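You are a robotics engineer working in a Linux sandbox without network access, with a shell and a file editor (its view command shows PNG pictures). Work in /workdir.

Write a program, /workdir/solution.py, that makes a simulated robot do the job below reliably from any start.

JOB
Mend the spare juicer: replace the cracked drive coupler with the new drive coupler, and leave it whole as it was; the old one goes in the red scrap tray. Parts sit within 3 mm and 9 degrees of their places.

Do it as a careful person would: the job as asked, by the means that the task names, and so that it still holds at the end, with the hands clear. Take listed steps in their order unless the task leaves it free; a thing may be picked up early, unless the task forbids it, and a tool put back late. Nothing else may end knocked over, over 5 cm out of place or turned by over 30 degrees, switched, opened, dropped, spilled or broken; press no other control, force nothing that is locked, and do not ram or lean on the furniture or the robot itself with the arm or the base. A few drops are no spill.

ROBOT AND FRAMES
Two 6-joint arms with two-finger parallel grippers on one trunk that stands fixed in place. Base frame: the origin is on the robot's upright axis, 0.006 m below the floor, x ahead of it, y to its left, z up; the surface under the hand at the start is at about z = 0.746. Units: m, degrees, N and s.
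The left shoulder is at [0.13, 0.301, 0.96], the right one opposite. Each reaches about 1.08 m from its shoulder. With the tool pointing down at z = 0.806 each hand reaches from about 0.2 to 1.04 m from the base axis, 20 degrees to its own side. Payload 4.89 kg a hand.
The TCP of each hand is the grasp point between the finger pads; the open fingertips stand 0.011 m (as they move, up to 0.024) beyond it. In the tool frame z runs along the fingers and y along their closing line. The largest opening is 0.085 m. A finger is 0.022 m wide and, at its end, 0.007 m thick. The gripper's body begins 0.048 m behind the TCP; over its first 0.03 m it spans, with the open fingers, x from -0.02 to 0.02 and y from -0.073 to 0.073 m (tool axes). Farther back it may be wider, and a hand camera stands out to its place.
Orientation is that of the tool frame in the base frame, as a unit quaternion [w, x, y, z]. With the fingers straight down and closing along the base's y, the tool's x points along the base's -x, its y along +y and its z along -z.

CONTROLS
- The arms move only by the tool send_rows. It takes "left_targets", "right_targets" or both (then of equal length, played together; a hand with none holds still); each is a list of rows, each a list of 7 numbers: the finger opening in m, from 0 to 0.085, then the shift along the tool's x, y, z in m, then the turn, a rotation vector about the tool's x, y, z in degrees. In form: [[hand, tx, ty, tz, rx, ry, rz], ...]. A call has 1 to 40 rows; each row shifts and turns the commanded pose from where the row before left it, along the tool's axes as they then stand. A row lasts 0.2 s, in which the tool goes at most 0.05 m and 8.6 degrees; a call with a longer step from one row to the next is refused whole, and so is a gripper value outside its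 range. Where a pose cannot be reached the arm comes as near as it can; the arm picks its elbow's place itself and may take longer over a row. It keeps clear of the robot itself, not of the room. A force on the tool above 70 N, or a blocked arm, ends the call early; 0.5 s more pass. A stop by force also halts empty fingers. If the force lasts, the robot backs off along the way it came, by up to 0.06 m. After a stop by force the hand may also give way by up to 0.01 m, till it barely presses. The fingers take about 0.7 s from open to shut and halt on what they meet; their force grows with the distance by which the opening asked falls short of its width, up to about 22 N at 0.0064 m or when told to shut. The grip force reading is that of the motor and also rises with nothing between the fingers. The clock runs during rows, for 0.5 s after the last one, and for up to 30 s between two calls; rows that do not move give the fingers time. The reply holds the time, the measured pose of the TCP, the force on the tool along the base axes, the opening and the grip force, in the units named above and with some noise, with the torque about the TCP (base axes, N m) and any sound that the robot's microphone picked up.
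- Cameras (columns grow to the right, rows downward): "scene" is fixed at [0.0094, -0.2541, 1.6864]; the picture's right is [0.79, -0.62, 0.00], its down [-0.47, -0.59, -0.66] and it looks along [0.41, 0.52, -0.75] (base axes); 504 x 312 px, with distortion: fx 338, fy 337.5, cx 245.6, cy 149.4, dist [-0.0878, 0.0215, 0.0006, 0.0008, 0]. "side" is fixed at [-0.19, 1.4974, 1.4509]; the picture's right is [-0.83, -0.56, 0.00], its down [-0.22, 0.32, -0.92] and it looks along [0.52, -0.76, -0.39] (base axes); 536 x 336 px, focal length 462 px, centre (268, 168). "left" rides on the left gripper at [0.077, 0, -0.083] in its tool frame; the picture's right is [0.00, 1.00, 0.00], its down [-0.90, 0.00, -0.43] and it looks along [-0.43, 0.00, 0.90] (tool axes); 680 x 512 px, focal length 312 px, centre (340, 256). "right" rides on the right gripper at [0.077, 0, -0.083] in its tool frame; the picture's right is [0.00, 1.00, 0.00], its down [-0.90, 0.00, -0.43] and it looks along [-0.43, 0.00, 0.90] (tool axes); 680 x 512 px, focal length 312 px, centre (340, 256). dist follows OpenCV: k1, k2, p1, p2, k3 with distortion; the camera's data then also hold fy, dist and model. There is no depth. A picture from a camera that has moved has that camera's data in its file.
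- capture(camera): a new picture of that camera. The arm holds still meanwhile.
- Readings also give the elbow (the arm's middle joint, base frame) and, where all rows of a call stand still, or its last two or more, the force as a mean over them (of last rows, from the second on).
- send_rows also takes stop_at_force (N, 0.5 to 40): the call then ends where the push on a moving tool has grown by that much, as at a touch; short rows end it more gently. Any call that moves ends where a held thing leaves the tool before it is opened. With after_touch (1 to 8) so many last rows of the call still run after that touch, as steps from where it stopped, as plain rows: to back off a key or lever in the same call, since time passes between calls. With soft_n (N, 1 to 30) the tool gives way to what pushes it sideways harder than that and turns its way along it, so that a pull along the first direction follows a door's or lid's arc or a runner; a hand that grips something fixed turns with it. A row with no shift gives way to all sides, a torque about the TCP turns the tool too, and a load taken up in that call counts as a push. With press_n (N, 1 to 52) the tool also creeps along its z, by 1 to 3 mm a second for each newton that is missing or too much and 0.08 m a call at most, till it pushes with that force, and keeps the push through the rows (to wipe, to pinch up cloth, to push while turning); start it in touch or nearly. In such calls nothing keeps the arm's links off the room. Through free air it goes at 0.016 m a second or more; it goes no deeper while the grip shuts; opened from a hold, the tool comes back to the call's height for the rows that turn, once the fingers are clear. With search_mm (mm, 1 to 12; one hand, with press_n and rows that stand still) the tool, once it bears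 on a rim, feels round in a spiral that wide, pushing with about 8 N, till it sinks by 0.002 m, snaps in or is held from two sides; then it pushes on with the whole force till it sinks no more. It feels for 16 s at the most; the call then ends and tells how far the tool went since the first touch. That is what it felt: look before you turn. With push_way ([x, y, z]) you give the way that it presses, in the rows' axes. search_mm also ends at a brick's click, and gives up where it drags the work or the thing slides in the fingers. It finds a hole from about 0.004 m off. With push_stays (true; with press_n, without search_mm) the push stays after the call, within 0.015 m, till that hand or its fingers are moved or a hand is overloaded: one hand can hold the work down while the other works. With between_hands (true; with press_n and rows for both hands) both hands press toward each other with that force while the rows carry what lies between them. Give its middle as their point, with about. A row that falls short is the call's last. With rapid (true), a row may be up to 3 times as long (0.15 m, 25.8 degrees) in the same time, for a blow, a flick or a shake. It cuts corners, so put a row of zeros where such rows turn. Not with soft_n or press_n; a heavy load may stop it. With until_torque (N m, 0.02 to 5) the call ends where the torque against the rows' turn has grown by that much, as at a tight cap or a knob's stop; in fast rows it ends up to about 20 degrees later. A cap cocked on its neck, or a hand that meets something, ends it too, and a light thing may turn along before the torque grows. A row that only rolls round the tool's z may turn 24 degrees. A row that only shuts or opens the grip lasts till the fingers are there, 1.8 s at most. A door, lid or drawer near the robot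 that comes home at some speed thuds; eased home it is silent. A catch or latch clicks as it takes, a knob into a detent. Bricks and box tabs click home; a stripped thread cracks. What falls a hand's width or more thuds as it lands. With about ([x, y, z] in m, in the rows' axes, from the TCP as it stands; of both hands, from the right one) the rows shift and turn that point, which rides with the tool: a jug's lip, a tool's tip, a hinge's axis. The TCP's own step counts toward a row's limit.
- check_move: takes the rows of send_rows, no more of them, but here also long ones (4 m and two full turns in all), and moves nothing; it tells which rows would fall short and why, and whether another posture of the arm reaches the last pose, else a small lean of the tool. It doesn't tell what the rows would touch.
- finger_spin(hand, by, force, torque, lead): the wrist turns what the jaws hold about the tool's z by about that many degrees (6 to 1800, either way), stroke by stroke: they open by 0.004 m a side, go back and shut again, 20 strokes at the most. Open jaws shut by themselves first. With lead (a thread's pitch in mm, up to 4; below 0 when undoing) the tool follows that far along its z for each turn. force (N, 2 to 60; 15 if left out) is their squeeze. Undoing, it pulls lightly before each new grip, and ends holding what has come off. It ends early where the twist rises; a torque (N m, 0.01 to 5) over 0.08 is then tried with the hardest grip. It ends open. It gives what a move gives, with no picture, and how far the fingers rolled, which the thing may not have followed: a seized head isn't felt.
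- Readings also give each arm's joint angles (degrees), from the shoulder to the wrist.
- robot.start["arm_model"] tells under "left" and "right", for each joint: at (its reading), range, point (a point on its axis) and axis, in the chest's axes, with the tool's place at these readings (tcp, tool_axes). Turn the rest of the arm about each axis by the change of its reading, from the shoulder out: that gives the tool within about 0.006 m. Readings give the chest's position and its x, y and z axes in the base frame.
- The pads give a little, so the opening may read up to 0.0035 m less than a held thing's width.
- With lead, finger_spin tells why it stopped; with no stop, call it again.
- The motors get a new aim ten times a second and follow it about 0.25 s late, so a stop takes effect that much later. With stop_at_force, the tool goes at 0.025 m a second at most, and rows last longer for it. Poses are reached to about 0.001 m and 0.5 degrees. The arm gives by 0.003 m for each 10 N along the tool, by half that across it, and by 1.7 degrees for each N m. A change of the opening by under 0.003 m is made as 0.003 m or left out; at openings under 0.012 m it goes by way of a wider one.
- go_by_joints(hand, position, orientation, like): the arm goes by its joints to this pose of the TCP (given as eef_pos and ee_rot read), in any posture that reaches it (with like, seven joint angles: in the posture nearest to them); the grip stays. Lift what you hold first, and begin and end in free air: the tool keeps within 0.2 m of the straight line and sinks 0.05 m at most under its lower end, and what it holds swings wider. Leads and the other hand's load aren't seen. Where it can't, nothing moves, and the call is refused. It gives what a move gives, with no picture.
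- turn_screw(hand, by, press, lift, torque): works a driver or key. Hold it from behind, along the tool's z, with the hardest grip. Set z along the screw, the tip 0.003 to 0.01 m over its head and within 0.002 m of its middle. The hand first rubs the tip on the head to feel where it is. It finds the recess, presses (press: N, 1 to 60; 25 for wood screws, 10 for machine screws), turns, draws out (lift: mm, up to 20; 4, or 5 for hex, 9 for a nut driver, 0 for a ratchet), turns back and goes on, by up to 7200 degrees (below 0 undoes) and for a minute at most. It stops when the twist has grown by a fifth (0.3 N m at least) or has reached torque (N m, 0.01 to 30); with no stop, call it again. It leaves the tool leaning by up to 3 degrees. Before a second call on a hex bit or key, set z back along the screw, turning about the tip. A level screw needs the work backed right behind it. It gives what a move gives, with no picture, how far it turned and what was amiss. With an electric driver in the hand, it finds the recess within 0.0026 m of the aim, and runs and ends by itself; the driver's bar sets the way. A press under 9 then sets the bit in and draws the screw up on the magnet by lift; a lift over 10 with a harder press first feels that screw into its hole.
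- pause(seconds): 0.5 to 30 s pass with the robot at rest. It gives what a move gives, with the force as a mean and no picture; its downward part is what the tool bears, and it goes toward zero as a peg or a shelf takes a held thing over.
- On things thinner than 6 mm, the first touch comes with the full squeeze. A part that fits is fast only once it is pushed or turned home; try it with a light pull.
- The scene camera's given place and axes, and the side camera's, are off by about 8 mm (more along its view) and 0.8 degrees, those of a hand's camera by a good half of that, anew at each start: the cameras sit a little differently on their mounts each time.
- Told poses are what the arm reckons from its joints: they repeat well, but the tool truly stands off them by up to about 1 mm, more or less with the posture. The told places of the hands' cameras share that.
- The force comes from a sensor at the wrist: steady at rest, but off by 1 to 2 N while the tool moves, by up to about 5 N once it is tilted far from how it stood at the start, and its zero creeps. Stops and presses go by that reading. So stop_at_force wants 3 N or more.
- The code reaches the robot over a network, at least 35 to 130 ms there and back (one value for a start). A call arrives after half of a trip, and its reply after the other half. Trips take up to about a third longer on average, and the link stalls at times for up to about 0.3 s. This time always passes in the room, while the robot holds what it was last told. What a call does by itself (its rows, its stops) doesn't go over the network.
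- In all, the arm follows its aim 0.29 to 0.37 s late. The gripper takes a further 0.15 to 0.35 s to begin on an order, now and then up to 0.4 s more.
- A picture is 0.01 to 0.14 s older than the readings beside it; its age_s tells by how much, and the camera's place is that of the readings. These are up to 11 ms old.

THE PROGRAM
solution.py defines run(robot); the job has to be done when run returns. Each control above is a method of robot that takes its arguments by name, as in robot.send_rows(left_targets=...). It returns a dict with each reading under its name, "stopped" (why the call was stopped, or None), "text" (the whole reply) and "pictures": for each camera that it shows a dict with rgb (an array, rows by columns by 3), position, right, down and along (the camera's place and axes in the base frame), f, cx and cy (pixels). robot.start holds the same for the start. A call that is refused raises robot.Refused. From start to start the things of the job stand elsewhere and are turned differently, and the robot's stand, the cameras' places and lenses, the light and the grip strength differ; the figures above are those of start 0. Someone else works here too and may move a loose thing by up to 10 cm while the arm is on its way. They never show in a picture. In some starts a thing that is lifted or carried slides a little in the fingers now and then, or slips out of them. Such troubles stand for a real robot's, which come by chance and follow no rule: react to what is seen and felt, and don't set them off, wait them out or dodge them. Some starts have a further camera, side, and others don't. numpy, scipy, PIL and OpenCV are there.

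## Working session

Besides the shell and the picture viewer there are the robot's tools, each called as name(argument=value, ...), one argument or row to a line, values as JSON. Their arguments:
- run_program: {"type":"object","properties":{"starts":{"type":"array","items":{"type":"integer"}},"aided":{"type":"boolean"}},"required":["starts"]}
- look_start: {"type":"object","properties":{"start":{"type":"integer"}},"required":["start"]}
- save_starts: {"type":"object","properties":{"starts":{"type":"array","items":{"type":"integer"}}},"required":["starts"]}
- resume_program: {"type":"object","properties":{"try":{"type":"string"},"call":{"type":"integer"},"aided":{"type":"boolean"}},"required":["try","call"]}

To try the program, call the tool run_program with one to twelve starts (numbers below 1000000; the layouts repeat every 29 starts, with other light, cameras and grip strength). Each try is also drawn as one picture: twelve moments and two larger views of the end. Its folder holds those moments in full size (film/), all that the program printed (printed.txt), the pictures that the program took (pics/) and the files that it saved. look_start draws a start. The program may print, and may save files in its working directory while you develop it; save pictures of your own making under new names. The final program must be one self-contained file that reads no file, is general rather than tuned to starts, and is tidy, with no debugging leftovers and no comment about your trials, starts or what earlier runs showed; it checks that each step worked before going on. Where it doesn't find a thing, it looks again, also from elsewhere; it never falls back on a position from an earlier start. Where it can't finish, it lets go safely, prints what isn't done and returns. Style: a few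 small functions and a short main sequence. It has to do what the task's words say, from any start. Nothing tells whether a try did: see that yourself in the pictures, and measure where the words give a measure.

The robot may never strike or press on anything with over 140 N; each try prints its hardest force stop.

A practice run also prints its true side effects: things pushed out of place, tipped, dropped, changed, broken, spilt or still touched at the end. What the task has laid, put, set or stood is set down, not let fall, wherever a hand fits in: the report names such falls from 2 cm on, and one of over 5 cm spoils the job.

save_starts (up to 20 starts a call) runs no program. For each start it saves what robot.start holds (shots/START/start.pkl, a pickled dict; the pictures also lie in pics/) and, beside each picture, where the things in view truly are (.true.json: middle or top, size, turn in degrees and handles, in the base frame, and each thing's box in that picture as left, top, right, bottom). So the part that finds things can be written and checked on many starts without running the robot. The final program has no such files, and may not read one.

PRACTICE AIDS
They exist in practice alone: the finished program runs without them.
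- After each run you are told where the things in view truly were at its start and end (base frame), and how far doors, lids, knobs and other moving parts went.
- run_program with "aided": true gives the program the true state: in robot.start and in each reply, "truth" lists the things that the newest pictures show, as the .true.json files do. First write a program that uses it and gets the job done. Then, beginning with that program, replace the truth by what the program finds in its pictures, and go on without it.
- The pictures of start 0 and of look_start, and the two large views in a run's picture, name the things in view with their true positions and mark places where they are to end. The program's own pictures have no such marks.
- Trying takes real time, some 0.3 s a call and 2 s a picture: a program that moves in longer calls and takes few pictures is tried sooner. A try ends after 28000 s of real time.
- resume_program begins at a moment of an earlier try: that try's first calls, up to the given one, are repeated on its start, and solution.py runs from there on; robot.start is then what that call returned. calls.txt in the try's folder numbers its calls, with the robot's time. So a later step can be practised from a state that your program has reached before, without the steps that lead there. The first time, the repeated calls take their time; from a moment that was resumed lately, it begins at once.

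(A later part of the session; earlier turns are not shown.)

```bash
cd /workdir && cat > tr.py <<'E'
import json,pickle,glob,numpy as np
def truth(s):
    T={}
    for f in glob.glob(f'shots/{s}/pics/*.true.json'):
        for t in json.load(open(f))['things']: T[t['name']]=t
    return T
def start(s): return pickle.load(open(f'shots/{s}/start.pkl','rb'))
E
python3 -c "
from tr import *
for s in range(29):
    T=truth(s); d=start(s)
    print('==',s,list(d['pictures']),d['left_eef_pos'],d['right_eef_pos'],d['left_ee_rot'],d['right_ee_rot'],d['pictures']['scene']['position'], d['chest position'])
    for n,t in T.items():
        if 'centre' in t: print('   ',n,t['centre'],t['size'],t['yaw'],t['tilt'],t['foot_top_z'])
"
```

```text
== 0 ['scene', 'right', 'left', 'side'] [0.4434, 0.4897, 1.1292] [0.4729, 0.0346, 1.1429] [0.0, 0.0, 1.0, 0.0] [0.0, 0.0, 1.0, 0.0] [ 0.0094 -0.2541  1.6864] [-0.0001, -0.0001, 0.9601]
    spare juicer [0.472, 0.342, 0.804] [0.14, 0.14, 0.114] -49.0 0 [0.746, 0.861]
    new drive coupler [0.322, 0.452, 0.778] [0.041, 0.041, 0.064] 20.0 0 [0.746, 0.81]
    juicer bowl [0.461, 0.332, 0.867] [0.133, 0.162, 0.054] -49.0 0 [0.84, 0.894]
    pulp strainer [0.472, 0.342, 0.895] [0.136, 0.136, 0.034] -49.0 0 [0.878, 0.912]
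    reamer cone [0.472, 0.342, 0.911] [0.051, 0.051, 0.054] -49.0 0 [0.884, 0.938]
    juicer cover [0.472, 0.342, 0.933] [0.134, 0.134, 0.071] -49.0 0 [0.897, 0.968]
    red scrap tray [0.404, -0.042, 0.762] [0.129, 0.11, 0.031] -79.0 0 [0.746, 0.778]
    spare juicer leaflet [0.684, 0.702, 0.89] [0.453, 0.208, 0.286] -90.0 0 [0.746, 1.033]
== 1 ['scene', 'right', 'left', 'side'] [0.6081, 0.4133, 1.1069] [0.5312, -0.1784, 1.123] [0.0, 0.0, 1.0, 0.0] [0.001, 0.0, 1.0, 0.0] [-0.0096  1.2002  1.731 ] [-0.0001, -0.0, 0.96]
    spare juicer [0.708, 0.138, 0.808] [0.145, 0.145, 0.118] -110.0 0 [0.749, 0.867]
    new drive coupler [0.542, 0.447, 0.782] [0.042, 0.042, 0.066] 174.0 0 [0.749, 0.815]
    juicer bowl [0.694, 0.144, 0.874] [0.137, 0.167, 0.056] -110.0 0 [0.846, 0.902]
    pulp strainer [0.708, 0.138, 0.903] [0.14, 0.14, 0.035] -110.0 0 [0.885, 0.92]
    reamer cone [0.708, 0.138, 0.919] [0.052, 0.052, 0.056] -110.0 0 [0.891, 0.947]
    juicer cover [0.708, 0.138, 0.941] [0.138, 0.138, 0.073] -110.0 0 [0.904, 0.978]
    red scrap tray [0.602, -0.145, 0.764] [0.125, 0.118, 0.03] -84.0 0 [0.749, 0.78]
== 2 ['scene', 'right', 'left', 'side'] [0.6397, 0.3786, 1.0795] [0.4699, -0.0596, 1.1637] [0.0, -0.001, 1.0, 0.0] [0.0, 0.0, 1.0, 0.001] [0.0519 1.1954 1.8239] [-0.0001, -0.0, 0.96]
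    spare juicer [0.592, 0.161, 0.796] [0.151, 0.151, 0.123] -91.0 0 [0.735, 0.857]
    new drive coupler [0.471, 0.312, 0.769] [0.044, 0.044, 0.068] -87.0 0 [0.735, 0.803]
    juicer bowl [0.577, 0.161, 0.864] [0.143, 0.174, 0.058] -91.0 0 [0.835, 0.893]
    pulp strainer [0.592, 0.161, 0.894] [0.146, 0.146, 0.036] -91.0 0 [0.876, 0.912]
    reamer cone [0.592, 0.161, 0.911] [0.054, 0.054, 0.058] -91.0 0 [0.882, 0.941]
    juicer cover [0.592, 0.161, 0.935] [0.144, 0.144, 0.076] -91.0 0 [0.896, 0.973]
    spare juicer leaflet [0.665, 0.577, 0.863] [0.405, 0.186, 0.256] -93.0 0 [0.735, 0.991]
    red scrap tray [0.462, -0.178, 0.749] [0.122, 0.119, 0.028] -81.0 0 [0.735, 0.763]
== 3 ['scene', 'right', 'left', 'side'] [0.5741, 0.3079, 1.1296] [0.5505, -0.1056, 1.078] [0.0, 0.001, 1.0, 0.0] [0.0, 0.0, 1.0, 0.001] [ 0.4664 -0.5028  1.6331] [0.0, 0.0, 0.9602]
    spare juicer [0.85, 0.193, 0.8] [0.148, 0.148, 0.12] -4.0 0 [0.74, 0.86]
    new drive coupler [0.798, 0.35, 0.773] [0.043, 0.043, 0.067] -123.0 0 [0.74, 0.807]
    juicer bowl [0.849, 0.178, 0.867] [0.14, 0.171, 0.057] -4.0 0 [0.838, 0.896]
    pulp strainer [0.85, 0.193, 0.897] [0.143, 0.143, 0.035] -4.0 0 [0.879, 0.914]
    reamer cone [0.85, 0.193, 0.913] [0.053, 0.053, 0.057] -4.0 0 [0.885, 0.942]
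    juicer cover [0.85, 0.193, 0.936] [0.141, 0.141, 0.075] -4.0 0 [0.899, 0.974]
    red scrap tray [0.73, -0.191, 0.754] [0.141, 0.106, 0.029] -84.0 0 [0.74, 0.769]
== 4 ['scene', 'right', 'left', 'side'] [0.5626, 0.3553, 1.1279] [0.5365, -0.1629, 1.1062] [0.0, 0.0, 1.0, 0.0] [0.0, 0.0, 1.0, 0.0] [0.1469 1.1882 1.6792] [0.0, 0.0002, 0.96]
    spare juicer [0.818, 0.155, 0.798] [0.154, 0.154, 0.125] -77.0 0 [0.736, 0.861]
    new drive coupler [0.628, 0.332, 0.771] [0.045, 0.045, 0.07] -22.0 0 [0.736, 0.805]
    juicer bowl [0.803, 0.152, 0.868] [0.146, 0.178, 0.06] -77.0 0 [0.838, 0.898]
    pulp strainer [0.818, 0.155, 0.899] [0.149, 0.149, 0.037] -77.0 0 [0.88, 0.917]
    reamer cone [0.818, 0.155, 0.916] [0.055, 0.055, 0.06] -77.0 0 [0.887, 0.946]
    juicer cover [0.818, 0.155, 0.94] [0.147, 0.147, 0.078] -77.0 0 [0.901, 0.979]
    red scrap tray [0.734, -0.146, 0.751] [0.127, 0.107, 0.031] -79.0 0 [0.736, 0.766]
== 5 ['scene', 'right', 'left', 'side'] [0.5548, 0.3909, 1.0841] [0.546, -0.1276, 1.0949] [0.0, 0.001, 1.0, 0.0] [0.0, -0.001, 1.0, 0.001] [0.3342 1.2052 1.7961] [0.0, -0.0001, 0.9601]
    spare juicer [0.717, 0.182, 0.796] [0.154, 0.154, 0.125] -83.0 0 [0.734, 0.859]
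    new drive coupler [0.494, 0.221, 0.769] [0.045, 0.045, 0.07] 87.0 0 [0.734, 0.804]
    juicer bowl [0.701, 0.18, 0.866] [0.146, 0.177, 0.06] -83.0 0 [0.836, 0.896]
    pulp strainer [0.717, 0.182, 0.897] [0.149, 0.149, 0.037] -83.0 0 [0.879, 0.915]
    reamer cone [0.717, 0.182, 0.914] [0.055, 0.055, 0.06] -83.0 0 [0.885, 0.944]
    juicer cover [0.717, 0.182, 0.938] [0.147, 0.147, 0.078] -83.0 0 [0.899, 0.977]
    red scrap tray [0.454, -0.182, 0.749] [0.132, 0.104, 0.031] -97.0 0 [0.734, 0.765]
== 6 ['scene', 'right', 'left', 'side'] [0.4927, 0.4163, 1.1164] [0.5521, -0.1014, 1.1007] [0.0, 0.0, 1.0, 0.0] [0.001, 0.001, 1.0, 0.0] [0.0649 0.9364 1.5884] [0.0001, 0.0, 0.96]
    spare juicer [0.552, 0.209, 0.804] [0.139, 0.139, 0.113] -103.0 0 [0.748, 0.86]
    new drive coupler [0.372, 0.336, 0.779] [0.041, 0.041, 0.063] 116.0 0 [0.748, 0.811]
    juicer bowl [0.538, 0.213, 0.867] [0.131, 0.16, 0.054] -103.0 0 [0.84, 0.894]
    pulp strainer [0.552, 0.209, 0.895] [0.134, 0.134, 0.033] -103.0 0 [0.878, 0.911]
    reamer cone [0.552, 0.209, 0.91] [0.05, 0.05, 0.054] -103.0 0 [0.884, 0.937]
    juicer cover [0.552, 0.209, 0.932] [0.132, 0.132, 0.07] -103.0 0 [0.896, 0.967]
    spare juicer leaflet [0.609, 0.565, 0.876] [0.408, 0.187, 0.258] -97.0 0 [0.748, 1.005]
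    red scrap tray [0.367, -0.169, 0.763] [0.121, 0.11, 0.03] -85.0 0 [0.748, 0.778]
    juice glass [0.861, -0.185, 0.794] [0.074, 0.07, 0.093] -85.0 0 [0.748, 0.841]
== 7 ['scene', 'right', 'left', 'side'] [0.5125, 0.2265, 1.1502] [0.4578, -0.1251, 1.174] [0.0, 0.0, 1.0, 0.0] [0.0, 0.0, 1.0, 0.0] [1.1464 0.7762 1.5737] [0.0, -0.0001, 0.9599]
    spare juicer [0.823, 0.129, 0.806] [0.151, 0.151, 0.123] 152.0 0 [0.745, 0.868]
    new drive coupler [0.962, 0.345, 0.779] [0.044, 0.044, 0.069] 124.0 0 [0.745, 0.813]
    juicer bowl [0.83, 0.143, 0.875] [0.143, 0.174, 0.058] 152.0 0 [0.846, 0.904]
    pulp strainer [0.823, 0.129, 0.905] [0.146, 0.146, 0.036] 152.0 0 [0.887, 0.923]
    reamer cone [0.823, 0.129, 0.922] [0.054, 0.054, 0.058] 152.0 0 [0.893, 0.951]
    juicer cover [0.823, 0.129, 0.945] [0.144, 0.144, 0.077] 152.0 0 [0.907, 0.984]
    red scrap tray [0.492, -0.134, 0.759] [0.122, 0.112, 0.029] -129.0 0 [0.745, 0.773]
== 8 ['scene', 'right', 'left', 'side'] [0.5626, 0.5579, 1.098] [0.4743, -0.0038, 1.1266] [0.0, 0.0, 1.0, 0.0] [0.002, 0.0, 1.0, 0.0] [0.1104 0.9087 1.4439] [0.0001, 0.0001, 0.96]
    spare juicer [0.397, 0.191, 0.802] [0.143, 0.143, 0.117] -93.0 0 [0.744, 0.861]
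    new drive coupler [0.443, 0.318, 0.776] [0.042, 0.042, 0.065] -134.0 0 [0.744, 0.809]
    juicer bowl [0.382, 0.191, 0.867] [0.136, 0.165, 0.055] -93.0 0 [0.839, 0.895]
    pulp strainer [0.397, 0.191, 0.896] [0.139, 0.139, 0.034] -93.0 0 [0.879, 0.913]
    reamer cone [0.397, 0.191, 0.912] [0.052, 0.052, 0.055] -93.0 0 [0.884, 0.94]
    juicer cover [0.397, 0.191, 0.934] [0.137, 0.137, 0.073] -93.0 0 [0.898, 0.971]
    spare juicer leaflet [0.742, 0.381, 0.879] [0.427, 0.196, 0.27] -85.0 0 [0.744, 1.013]
    red scrap tray [0.313, -0.127, 0.759] [0.134, 0.111, 0.03] -96.0 0 [0.744, 0.774]
== 9 ['scene', 'right', 'left', 'side'] [0.5117, 0.3172, 1.111] [0.5517, -0.1015, 1.1001] [0.001, 0.0, 1.0, -0.001] [0.0, 0.0, 1.0, 0.001] [ 0.594  -0.4655  1.6832] [-0.0001, 0.0002, 0.9601]
    spare juicer [0.843, 0.236, 0.792] [0.139, 0.139, 0.113] -85.0 0 [0.735, 0.848]
    new drive coupler [0.713, 0.271, 0.766] [0.041, 0.041, 0.063] 14.0 0 [0.735, 0.798]
    juicer bowl [0.829, 0.235, 0.855] [0.132, 0.161, 0.054] -85.0 0 [0.828, 0.882]
    pulp strainer [0.843, 0.236, 0.883] [0.135, 0.135, 0.033] -85.0 0 [0.866, 0.899]
    reamer cone [0.843, 0.236, 0.898] [0.05, 0.05, 0.054] -85.0 0 [0.871, 0.925]
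    juicer cover [0.843, 0.236, 0.92] [0.133, 0.133, 0.071] -85.0 0 [0.885, 0.955]
    red scrap tray [0.729, -0.238, 0.749] [0.137, 0.112, 0.029] -90.0 0 [0.735, 0.764]
== 10 ['scene', 'right', 'left', 'side'] [0.4958, 0.2607, 1.0845] [0.5391, -0.1536, 1.075] [0.0, 0.0, 1.0, 0.0] [0.0, 0.0, 1.0, 0.0] [ 0.5989 -0.9623  2.234 ] [-0.0001, -0.0001, 0.9599]
    spare juicer [0.874, 0.195, 0.802] [0.15, 0.15, 0.122] -64.0 0 [0.741, 0.863]
    new drive coupler [0.715, 0.318, 0.775] [0.044, 0.044, 0.068] 49.0 0 [0.741, 0.809]
    juicer bowl [0.86, 0.188, 0.87] [0.142, 0.173, 0.058] -64.0 0 [0.841, 0.899]
    pulp strainer [0.874, 0.195, 0.9] [0.145, 0.145, 0.036] -64.0 0 [0.882, 0.918]
    reamer cone [0.874, 0.195, 0.917] [0.054, 0.054, 0.058] -64.0 0 [0.888, 0.946]
    juicer cover [0.874, 0.195, 0.94] [0.143, 0.143, 0.076] -64.0 0 [0.902, 0.978]
    red scrap tray [0.808, -0.201, 0.757] [0.122, 0.112, 0.032] -80.0 0 [0.741, 0.772]
== 11 ['scene', 'right', 'left', 'side'] [0.6001, 0.2665, 1.1494] [0.5226, -0.2018, 1.0973] [0.0, 0.0, 1.0, 0.0] [0.0, 0.0, 1.0, 0.0] [0.6272 1.1204 1.7883] [0.0, -0.0, 0.96]
    spare juicer [0.813, 0.132, 0.796] [0.151, 0.151, 0.123] -105.0 0 [0.734, 0.857]
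    new drive coupler [0.922, 0.249, 0.769] [0.044, 0.044, 0.068] -50.0 0 [0.734, 0.803]
    juicer bowl [0.798, 0.136, 0.864] [0.143, 0.174, 0.058] -105.0 0 [0.835, 0.893]
    pulp strainer [0.813, 0.132, 0.894] [0.146, 0.146, 0.036] -105.0 0 [0.876, 0.912]
    reamer cone [0.813, 0.132, 0.911] [0.054, 0.054, 0.058] -105.0 0 [0.882, 0.941]
    juicer cover [0.813, 0.132, 0.935] [0.144, 0.144, 0.076] -105.0 0 [0.896, 0.973]
    red scrap tray [0.604, -0.125, 0.749] [0.135, 0.114, 0.029] -120.0 0 [0.734, 0.764]
== 12 ['scene', 'right', 'left', 'side'] [0.5991, 0.4471, 1.0981] [0.4623, -0.1055, 1.158] [-0.001, 0.001, 1.0, -0.001] [0.0, 0.0, 1.0, 0.0] [1.126  0.4025 1.7214] [-0.0001, 0.0, 0.9598]
    spare juicer [0.61, 0.227, 0.804] [0.144, 0.144, 0.117] -49.0 0 [0.746, 0.863]
    new drive coupler [0.512, 0.436, 0.778] [0.042, 0.042, 0.065] -27.0 0 [0.746, 0.811]
    juicer bowl [0.599, 0.217, 0.87] [0.136, 0.166, 0.056] -49.0 0 [0.842, 0.898]
    pulp strainer [0.61, 0.227, 0.899] [0.139, 0.139, 0.035] -49.0 0 [0.881, 0.916]
    reamer cone [0.61, 0.227, 0.915] [0.052, 0.052, 0.056] -49.0 0 [0.887, 0.943]
    juicer cover [0.61, 0.227, 0.937] [0.137, 0.137, 0.073] -49.0 0 [0.9, 0.973]
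    red scrap tray [0.545, -0.229, 0.76] [0.126, 0.105, 0.029] -87.0 0 [0.746, 0.774]
    spare juicer leaflet [0.953, 0.378, 0.87] [0.393, 0.18, 0.248] -93.0 0 [0.746, 0.994]
== 13 ['scene', 'right', 'left', 'side'] [0.4968, 0.5622, 1.1049] [0.5594, -0.0228, 1.0775] [0.001, 0.001, 1.0, 0.001] [0.0, -0.001, 1.0, 0.0] [0.0215 1.396  1.6862] [-0.0001, 0.0001, 0.9599]
    spare juicer [0.503, 0.285, 0.803] [0.153, 0.153, 0.124] -114.0 0 [0.74, 0.865]
    new drive coupler [0.564, 0.524, 0.775] [0.045, 0.045, 0.069] -4.0 0 [0.74, 0.81]
    juicer bowl [0.489, 0.291, 0.872] [0.145, 0.176, 0.059] -114.0 0 [0.842, 0.902]
    pulp strainer [0.503, 0.285, 0.903] [0.148, 0.148, 0.037] -114.0 0 [0.884, 0.921]
    reamer cone [0.503, 0.285, 0.92] [0.055, 0.055, 0.059] -114.0 0 [0.89, 0.95]
    juicer cover [0.503, 0.285, 0.943] [0.146, 0.146, 0.077] -114.0 0 [0.905, 0.982]
    red scrap tray [0.378, -0.097, 0.755] [0.134, 0.11, 0.029] -95.0 0 [0.741, 0.769]
    spare juicer leaflet [0.764, 0.608, 0.865] [0.395, 0.181, 0.25] -102.0 0 [0.74, 0.99]
    juice glass [0.777, -0.237, 0.791] [0.069, 0.066, 0.101] -95.0 0 [0.74, 0.842]
== 14 ['scene', 'right', 'left', 'side'] [0.5997, 0.4386, 1.1143] [0.473, -0.0393, 1.1629] [0.0, 0.0, 1.0, 0.0] [0.0, 0.001, 1.0, 0.0] [ 0.8796 -0.484   1.9666] [-0.0, -0.0, 0.96]
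    spare juicer [0.641, 0.196, 0.793] [0.151, 0.151, 0.123] -115.0 0 [0.731, 0.854]
    new drive coupler [0.444, 0.241, 0.766] [0.044, 0.044, 0.069] 50.0 0 [0.731, 0.8]
    juicer bowl [0.627, 0.203, 0.862] [0.143, 0.175, 0.059] -115.0 0 [0.832, 0.891]
    pulp strainer [0.641, 0.196, 0.892] [0.146, 0.146, 0.036] -115.0 0 [0.874, 0.91]
    reamer cone [0.641, 0.196, 0.909] [0.055, 0.055, 0.059] -115.0 0 [0.88, 0.938]
    juicer cover [0.641, 0.196, 0.932] [0.144, 0.144, 0.077] -115.0 0 [0.894, 0.971]
    spare juicer leaflet [0.852, 0.555, 0.873] [0.449, 0.206, 0.284] -81.0 0 [0.731, 1.015]
    red scrap tray [0.4, -0.113, 0.746] [0.128, 0.116, 0.029] -93.0 0 [0.731, 0.76]
== 15 ['scene', 'right', 'left', 'side'] [0.5795, 0.4351, 1.1063] [0.5567, -0.0641, 1.0669] [0.001, -0.001, 1.0, 0.0] [0.0, 0.0, 1.0, 0.001] [ 0.0296 -0.6228  1.935 ] [-0.0001, -0.0, 0.9599]
    spare juicer [0.538, 0.188, 0.794] [0.146, 0.146, 0.118] -10.0 0 [0.735, 0.853]
    new drive coupler [0.383, 0.254, 0.768] [0.043, 0.043, 0.066] 78.0 0 [0.735, 0.801]
    juicer bowl [0.536, 0.173, 0.86] [0.138, 0.168, 0.056] -10.0 0 [0.832, 0.888]
    pulp strainer [0.538, 0.188, 0.889] [0.141, 0.141, 0.035] -10.0 0 [0.872, 0.907]
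    reamer cone [0.538, 0.188, 0.906] [0.052, 0.052, 0.056] -10.0 0 [0.878, 0.934]
    juicer cover [0.538, 0.188, 0.928] [0.139, 0.139, 0.074] -10.0 0 [0.891, 0.965]
    red scrap tray [0.486, -0.202, 0.749] [0.128, 0.112, 0.028] -82.0 0 [0.735, 0.763]
    spare juicer leaflet [0.831, 0.43, 0.875] [0.444, 0.204, 0.28] -89.0 0 [0.735, 1.015]
== 16 ['scene', 'right', 'left', 'side'] [0.501, 0.2513, 1.1675] [0.5751, -0.1684, 1.1068] [-0.002, 0.0, 1.0, -0.003] [0.0, 0.0, 1.0, 0.0] [0.8352 0.8481 1.6201] [-0.0002, -0.0001, 0.9601]
    spare juicer [0.724, 0.07, 0.796] [0.149, 0.149, 0.121] -146.0 0 [0.735, 0.857]
    new drive coupler [1.057, 0.328, 0.769] [0.044, 0.044, 0.068] -5.0 0 [0.735, 0.803]
    juicer bowl [0.715, 0.083, 0.864] [0.141, 0.172, 0.058] -146.0 0 [0.835, 0.893]
    pulp strainer [0.724, 0.07, 0.894] [0.144, 0.144, 0.036] -146.0 0 [0.876, 0.911]
    reamer cone [0.724, 0.07, 0.91] [0.054, 0.054, 0.058] -146.0 0 [0.882, 0.939]
    juicer cover [0.724, 0.07, 0.933] [0.142, 0.142, 0.076] -146.0 0 [0.896, 0.971]
    red scrap tray [0.471, -0.071, 0.751] [0.122, 0.107, 0.03] -134.0 0 [0.735, 0.766]
    juice glass [0.695, -0.43, 0.784] [0.072, 0.068, 0.098] -134.0 0 [0.735, 0.833]
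== 17 ['scene', 'right', 'left', 'side'] [0.5292, 0.3148, 1.1273] [0.5632, -0.2503, 1.1449] [0.0, 0.0, 1.0, 0.0] [0.0, 0.0, 1.0, 0.0] [0.8577 0.7148 1.7203] [0.0001, 0.0001, 0.9599]
    spare juicer [0.824, 0.077, 0.797] [0.139, 0.139, 0.113] -154.0 0 [0.74, 0.853]
    new drive coupler [0.92, 0.319, 0.772] [0.041, 0.041, 0.063] -42.0 0 [0.74, 0.803]
    juicer bowl [0.817, 0.09, 0.86] [0.131, 0.16, 0.054] -154.0 0 [0.833, 0.886]
    pulp strainer [0.824, 0.077, 0.887] [0.134, 0.134, 0.033] -154.0 0 [0.871, 0.904]
    reamer cone [0.824, 0.077, 0.903] [0.05, 0.05, 0.054] -154.0 0 [0.876, 0.93]
    juicer cover [0.824, 0.077, 0.924] [0.132, 0.132, 0.07] -154.0 0 [0.889, 0.96]
    juice glass [0.711, -0.421, 0.794] [0.071, 0.068, 0.106] -134.0 0 [0.74, 0.847]
    red scrap tray [0.489, -0.06, 0.755] [0.128, 0.113, 0.029] -134.0 0 [0.74, 0.769]
== 18 ['scene', 'right', 'left', 'side'] [0.5057, 0.2417, 1.0987] [0.5328, -0.1745, 1.1097] [0.001, -0.001, 1.0, 0.0] [0.0, 0.0, 1.0, 0.0] [1.0775 1.0513 1.9769] [0.0001, 0.0, 0.9601]
    spare juicer [0.768, 0.09, 0.79] [0.145, 0.145, 0.118] -134.0 0 [0.731, 0.849]
    new drive coupler [0.889, 0.241, 0.764] [0.043, 0.043, 0.066] 104.0 0 [0.731, 0.797]
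    juicer bowl [0.758, 0.101, 0.856] [0.138, 0.168, 0.056] -134.0 0 [0.828, 0.884]
    pulp strainer [0.768, 0.09, 0.885] [0.141, 0.141, 0.035] -134.0 0 [0.868, 0.903]
    reamer cone [0.768, 0.09, 0.902] [0.052, 0.052, 0.056] -134.0 0 [0.874, 0.93]
    juicer cover [0.768, 0.09, 0.924] [0.139, 0.139, 0.074] -134.0 0 [0.887, 0.961]
    red scrap tray [0.511, -0.091, 0.747] [0.129, 0.104, 0.031] -122.0 0 [0.731, 0.762]
== 19 ['scene', 'right', 'left', 'side'] [0.5305, 0.4087, 1.1208] [0.4639, -0.0989, 1.1883] [0.0, 0.0, 1.0, 0.0] [0.0, 0.0, 1.0, 0.0] [ 1.171  -0.177   2.0358] [-0.0001, 0.0, 0.9599]
    spare juicer [0.535, 0.198, 0.81] [0.154, 0.154, 0.125] -109.0 0 [0.747, 0.872]
    new drive coupler [0.546, 0.464, 0.782] [0.045, 0.045, 0.07] 30.0 0 [0.747, 0.817]
    juicer bowl [0.52, 0.204, 0.88] [0.146, 0.178, 0.06] -109.0 0 [0.85, 0.909]
    pulp strainer [0.535, 0.198, 0.91] [0.149, 0.149, 0.037] -109.0 0 [0.892, 0.929]
    reamer cone [0.535, 0.198, 0.928] [0.056, 0.056, 0.06] -109.0 0 [0.898, 0.958]
    juicer cover [0.535, 0.198, 0.952] [0.147, 0.147, 0.078] -109.0 0 [0.913, 0.991]
    spare juicer leaflet [0.752, 0.494, 0.89] [0.452, 0.207, 0.286] -89.0 0 [0.747, 1.033]
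    red scrap tray [0.485, -0.195, 0.762] [0.137, 0.105, 0.03] -82.0 0 [0.747, 0.777]
== 20 ['scene', 'right', 'left', 'side'] [0.6429, 0.3291, 1.125] [0.5486, -0.1145, 1.1316] [0.0, 0.001, 1.0, 0.0] [0.0, 0.001, 1.0, 0.001] [ 0.6401 -0.6783  1.5408] [-0.0002, -0.0, 0.9599]
    spare juicer [0.828, 0.209, 0.795] [0.154, 0.154, 0.125] -61.0 0 [0.732, 0.858]
    new drive coupler [0.598, 0.268, 0.767] [0.045, 0.045, 0.07] 160.0 0 [0.732, 0.802]
    juicer bowl [0.814, 0.201, 0.865] [0.146, 0.178, 0.06] -61.0 0 [0.835, 0.895]
    pulp strainer [0.828, 0.209, 0.896] [0.149, 0.149, 0.037] -61.0 0 [0.877, 0.914]
    reamer cone [0.828, 0.209, 0.913] [0.056, 0.056, 0.06] -61.0 0 [0.883, 0.943]
    juicer cover [0.828, 0.209, 0.937] [0.147, 0.147, 0.078] -61.0 0 [0.898, 0.976]
    spare juicer leaflet [0.812, 0.609, 0.869] [0.433, 0.199, 0.274] -65.0 0 [0.732, 1.006]
== 21 ['scene', 'right', 'left', 'side'] [0.5666, 0.5278, 1.1667] [0.4735, -0.0233, 1.1078] [0.0, 0.0, 1.0, 0.0] [0.0, 0.0, 1.0, 0.0] [1.0688 0.534  1.6622] [0.0, -0.0, 0.9601]
    spare juicer [0.615, 0.228, 0.796] [0.147, 0.147, 0.12] -80.0 0 [0.736, 0.856]
    new drive coupler [0.453, 0.16, 0.77] [0.043, 0.043, 0.067] 73.0 0 [0.736, 0.803]
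    juicer bowl [0.6, 0.225, 0.863] [0.139, 0.17, 0.057] -80.0 0 [0.834, 0.891]
    pulp strainer [0.615, 0.228, 0.892] [0.142, 0.142, 0.035] -80.0 0 [0.875, 0.91]
    reamer cone [0.615, 0.228, 0.909] [0.053, 0.053, 0.057] -80.0 0 [0.88, 0.937]
    juicer cover [0.615, 0.228, 0.932] [0.14, 0.14, 0.075] -80.0 0 [0.894, 0.969]
    red scrap tray [0.379, -0.234, 0.752] [0.14, 0.116, 0.032] -99.0 0 [0.736, 0.768]
== 22 ['scene', 'right', 'left', 'side'] [0.5247, 0.2794, 1.1522] [0.5455, -0.1298, 1.0711] [0.0, 0.0, 1.0, 0.0] [0.0, -0.001, 1.0, 0.0] [0.356  0.9209 1.6074] [-0.0001, 0.0001, 0.9599]
    spare juicer [0.709, 0.129, 0.794] [0.15, 0.15, 0.122] -124.0 0 [0.733, 0.855]
    new drive coupler [0.654, 0.304, 0.767] [0.044, 0.044, 0.068] -29.0 0 [0.733, 0.801]
    juicer bowl [0.696, 0.138, 0.862] [0.142, 0.173, 0.058] -124.0 0 [0.833, 0.891]
    pulp strainer [0.709, 0.129, 0.892] [0.145, 0.145, 0.036] -124.0 0 [0.874, 0.91]
    reamer cone [0.709, 0.129, 0.909] [0.054, 0.054, 0.058] -124.0 0 [0.88, 0.938]
    juicer cover [0.709, 0.129, 0.932] [0.143, 0.143, 0.076] -124.0 0 [0.894, 0.97]
    red scrap tray [0.453, -0.138, 0.748] [0.14, 0.105, 0.03] -103.0 0 [0.733, 0.764]
== 23 ['scene', 'right', 'left', 'side'] [0.5704, 0.5345, 1.1721] [0.5499, -0.1093, 1.0819] [0.0, 0.0, 1.0, 0.0] [0.0, 0.0, 1.0, 0.0] [0.2623 1.2969 1.8383] [0.0, -0.0003, 0.96]
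    spare juicer [0.58, 0.219, 0.804] [0.151, 0.151, 0.123] -49.0 0 [0.743, 0.865]
    new drive coupler [0.503, 0.394, 0.777] [0.044, 0.044, 0.068] 41.0 0 [0.743, 0.811]
    juicer bowl [0.568, 0.209, 0.872] [0.143, 0.174, 0.058] -49.0 0 [0.843, 0.902]
    pulp strainer [0.58, 0.219, 0.903] [0.146, 0.146, 0.036] -49.0 0 [0.884, 0.921]
    reamer cone [0.58, 0.219, 0.92] [0.054, 0.054, 0.058] -49.0 0 [0.89, 0.949]
    juicer cover [0.58, 0.219, 0.943] [0.144, 0.144, 0.076] -49.0 0 [0.905, 0.981]
    red scrap tray [0.374, -0.124, 0.757] [0.124, 0.102, 0.029] -96.0 0 [0.743, 0.772]
    juice glass [0.855, -0.238, 0.79] [0.071, 0.067, 0.094] -96.0 0 [0.743, 0.836]
    spare juicer leaflet [0.826, 0.538, 0.868] [0.396, 0.182, 0.25] -105.0 0 [0.743, 0.993]
== 24 ['scene', 'right', 'left', 'side'] [0.5015, 0.2505, 1.1162] [0.5476, -0.1194, 1.1118] [0.0, -0.001, 1.0, 0.0] [0.0, -0.001, 1.0, 0.0] [0.1203 0.7823 1.5907] [0.0, -0.0, 0.9601]
    spare juicer [0.517, 0.112, 0.795] [0.15, 0.15, 0.122] -87.0 0 [0.734, 0.856]
    new drive coupler [0.44, 0.398, 0.768] [0.044, 0.044, 0.068] 12.0 0 [0.734, 0.802]
    juicer bowl [0.501, 0.111, 0.863] [0.142, 0.173, 0.058] -87.0 0 [0.834, 0.892]
    pulp strainer [0.517, 0.112, 0.893] [0.145, 0.145, 0.036] -87.0 0 [0.875, 0.911]
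    reamer cone [0.517, 0.112, 0.91] [0.054, 0.054, 0.058] -87.0 0 [0.881, 0.939]
    juicer cover [0.517, 0.112, 0.933] [0.143, 0.143, 0.076] -87.0 0 [0.895, 0.971]
    red scrap tray [0.378, -0.221, 0.748] [0.125, 0.112, 0.029] -97.0 0 [0.734, 0.763]
    spare juicer leaflet [0.782, 0.391, 0.866] [0.417, 0.191, 0.264] -90.0 0 [0.734, 0.998]
== 25 ['scene', 'right', 'left', 'side'] [0.5422, 0.5827, 1.0757] [0.4741, 0.0018, 1.1466] [0.0, 0.0, 1.0, 0.0] [0.0, 0.0, 1.0, 0.0] [0.1    1.0245 1.4126] [0.0001, -0.0001, 0.9602]
    spare juicer [0.537, 0.245, 0.791] [0.147, 0.147, 0.12] -113.0 0 [0.731, 0.851]
    new drive coupler [0.366, 0.442, 0.765] [0.043, 0.043, 0.067] -32.0 0 [0.731, 0.798]
    juicer bowl [0.523, 0.251, 0.858] [0.139, 0.17, 0.057] -113.0 0 [0.829, 0.886]
    pulp strainer [0.537, 0.245, 0.887] [0.142, 0.142, 0.035] -113.0 0 [0.87, 0.905]
    reamer cone [0.537, 0.245, 0.904] [0.053, 0.053, 0.057] -113.0 0 [0.875, 0.932]
    juicer cover [0.537, 0.245, 0.927] [0.14, 0.14, 0.075] -113.0 0 [0.889, 0.964]
    spare juicer leaflet [0.768, 0.498, 0.872] [0.445, 0.204, 0.281] -84.0 0 [0.731, 1.012]
    red scrap tray [0.344, -0.103, 0.745] [0.131, 0.102, 0.028] -89.0 0 [0.731, 0.759]
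== 26 ['scene', 'right', 'left', 'side'] [0.6012, 0.3913, 1.1701] [0.5511, -0.1024, 1.0787] [0.001, -0.001, 1.0, 0.001] [0.0, -0.001, 1.0, 0.0] [ 3.0000e-04 -3.3630e-01  1.9386e+00] [0.0001, -0.0, 0.9602]
    spare juicer [0.844, 0.189, 0.806] [0.148, 0.148, 0.12] -135.0 0 [0.746, 0.866]
    new drive coupler [0.691, 0.076, 0.779] [0.043, 0.043, 0.067] -43.0 0 [0.746, 0.813]
    juicer bowl [0.833, 0.2, 0.873] [0.14, 0.17, 0.057] -135.0 0 [0.844, 0.901]
    pulp strainer [0.844, 0.189, 0.902] [0.143, 0.143, 0.035] -135.0 0 [0.885, 0.92]
    reamer cone [0.844, 0.189, 0.919] [0.053, 0.053, 0.057] -135.0 0 [0.89, 0.948]
    juicer cover [0.844, 0.189, 0.942] [0.141, 0.141, 0.075] -135.0 0 [0.904, 0.979]
    red scrap tray [0.502, -0.19, 0.761] [0.131, 0.115, 0.031] -126.0 0 [0.746, 0.777]
== 27 ['scene', 'right', 'left', 'side'] [0.5608, 0.4215, 1.136] [0.4679, -0.0778, 1.1424] [0.0, 0.0, 1.0, 0.0] [0.001, 0.001, 1.0, 0.0] [ 0.3794 -0.9214  1.6733] [0.0001, -0.0, 0.9599]
    spare juicer [0.688, 0.168, 0.803] [0.144, 0.144, 0.117] -34.0 0 [0.745, 0.862]
    new drive coupler [0.48, 0.325, 0.777] [0.042, 0.042, 0.065] 177.0 0 [0.745, 0.81]
    juicer bowl [0.679, 0.156, 0.868] [0.136, 0.166, 0.056] -34.0 0 [0.841, 0.896]
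    pulp strainer [0.688, 0.168, 0.897] [0.139, 0.139, 0.035] -34.0 0 [0.88, 0.914]
    reamer cone [0.688, 0.168, 0.913] [0.052, 0.052, 0.056] -34.0 0 [0.886, 0.941]
    juicer cover [0.688, 0.168, 0.935] [0.137, 0.137, 0.073] -34.0 0 [0.899, 0.972]
    red scrap tray [0.629, -0.169, 0.761] [0.13, 0.108, 0.032] -76.0 0 [0.745, 0.776]
== 28 ['scene', 'right', 'left', 'side'] [0.5552, 0.3318, 1.1424] [0.4672, -0.0818, 1.1697] [0.001, 0.0, 1.0, 0.0] [0.0, 0.0, 1.0, 0.0] [0.5875 1.1002 1.7597] [-0.0, 0.0001, 0.9598]
    spare juicer [0.759, 0.17, 0.811] [0.15, 0.15, 0.122] -149.0 0 [0.75, 0.872]
    new drive coupler [0.811, 0.325, 0.784] [0.044, 0.044, 0.068] -30.0 0 [0.75, 0.818]
    juicer bowl [0.751, 0.183, 0.879] [0.142, 0.173, 0.058] -149.0 0 [0.85, 0.908]
    pulp strainer [0.759, 0.17, 0.909] [0.145, 0.145, 0.036] -149.0 0 [0.891, 0.927]
    reamer cone [0.759, 0.17, 0.925] [0.054, 0.054, 0.058] -149.0 0 [0.897, 0.954]
    juicer cover [0.759, 0.17, 0.948] [0.143, 0.143, 0.076] -149.0 0 [0.911, 0.986]
    red scrap tray [0.49, -0.138, 0.764] [0.128, 0.107, 0.029] -125.0 0 [0.75, 0.779]
```

```bash
cd /workdir && python3 -c "
from tr import *
from PIL import Image
ims=[start(s)['pictures']['scene']['rgb'] for s in range(29)]
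print([i.shape for i in ims])
for k in range(2):
  W=Image.new('RGB',(504*4,312*4))
  for j,i in enumerate(ims[k*16:k*16+16]): W.paste(Image.fromarray(i),((j%4)*504,(j//4)*312))
  W.save(f'pics/sc{k}.png')
"
```

```text
[(312, 504, 3), (312, 504, 3), (312, 504, 3), (312, 504, 3), (312, 504, 3), (312, 504, 3), (312, 504, 3), (312, 504, 3), (312, 504, 3), (312, 504, 3), (312, 504, 3), (312, 504, 3), (312, 504, 3), (312, 504, 3), (312, 504, 3), (312, 504, 3), (312, 504, 3), (312, 504, 3), (312, 504, 3), (312, 504, 3), (312, 504, 3), (312, 504, 3), (312, 504, 3), (312, 504, 3), (312, 504, 3), (312, 504, 3), (312, 504, 3), (312, 504, 3), (312, 504, 3)]
```

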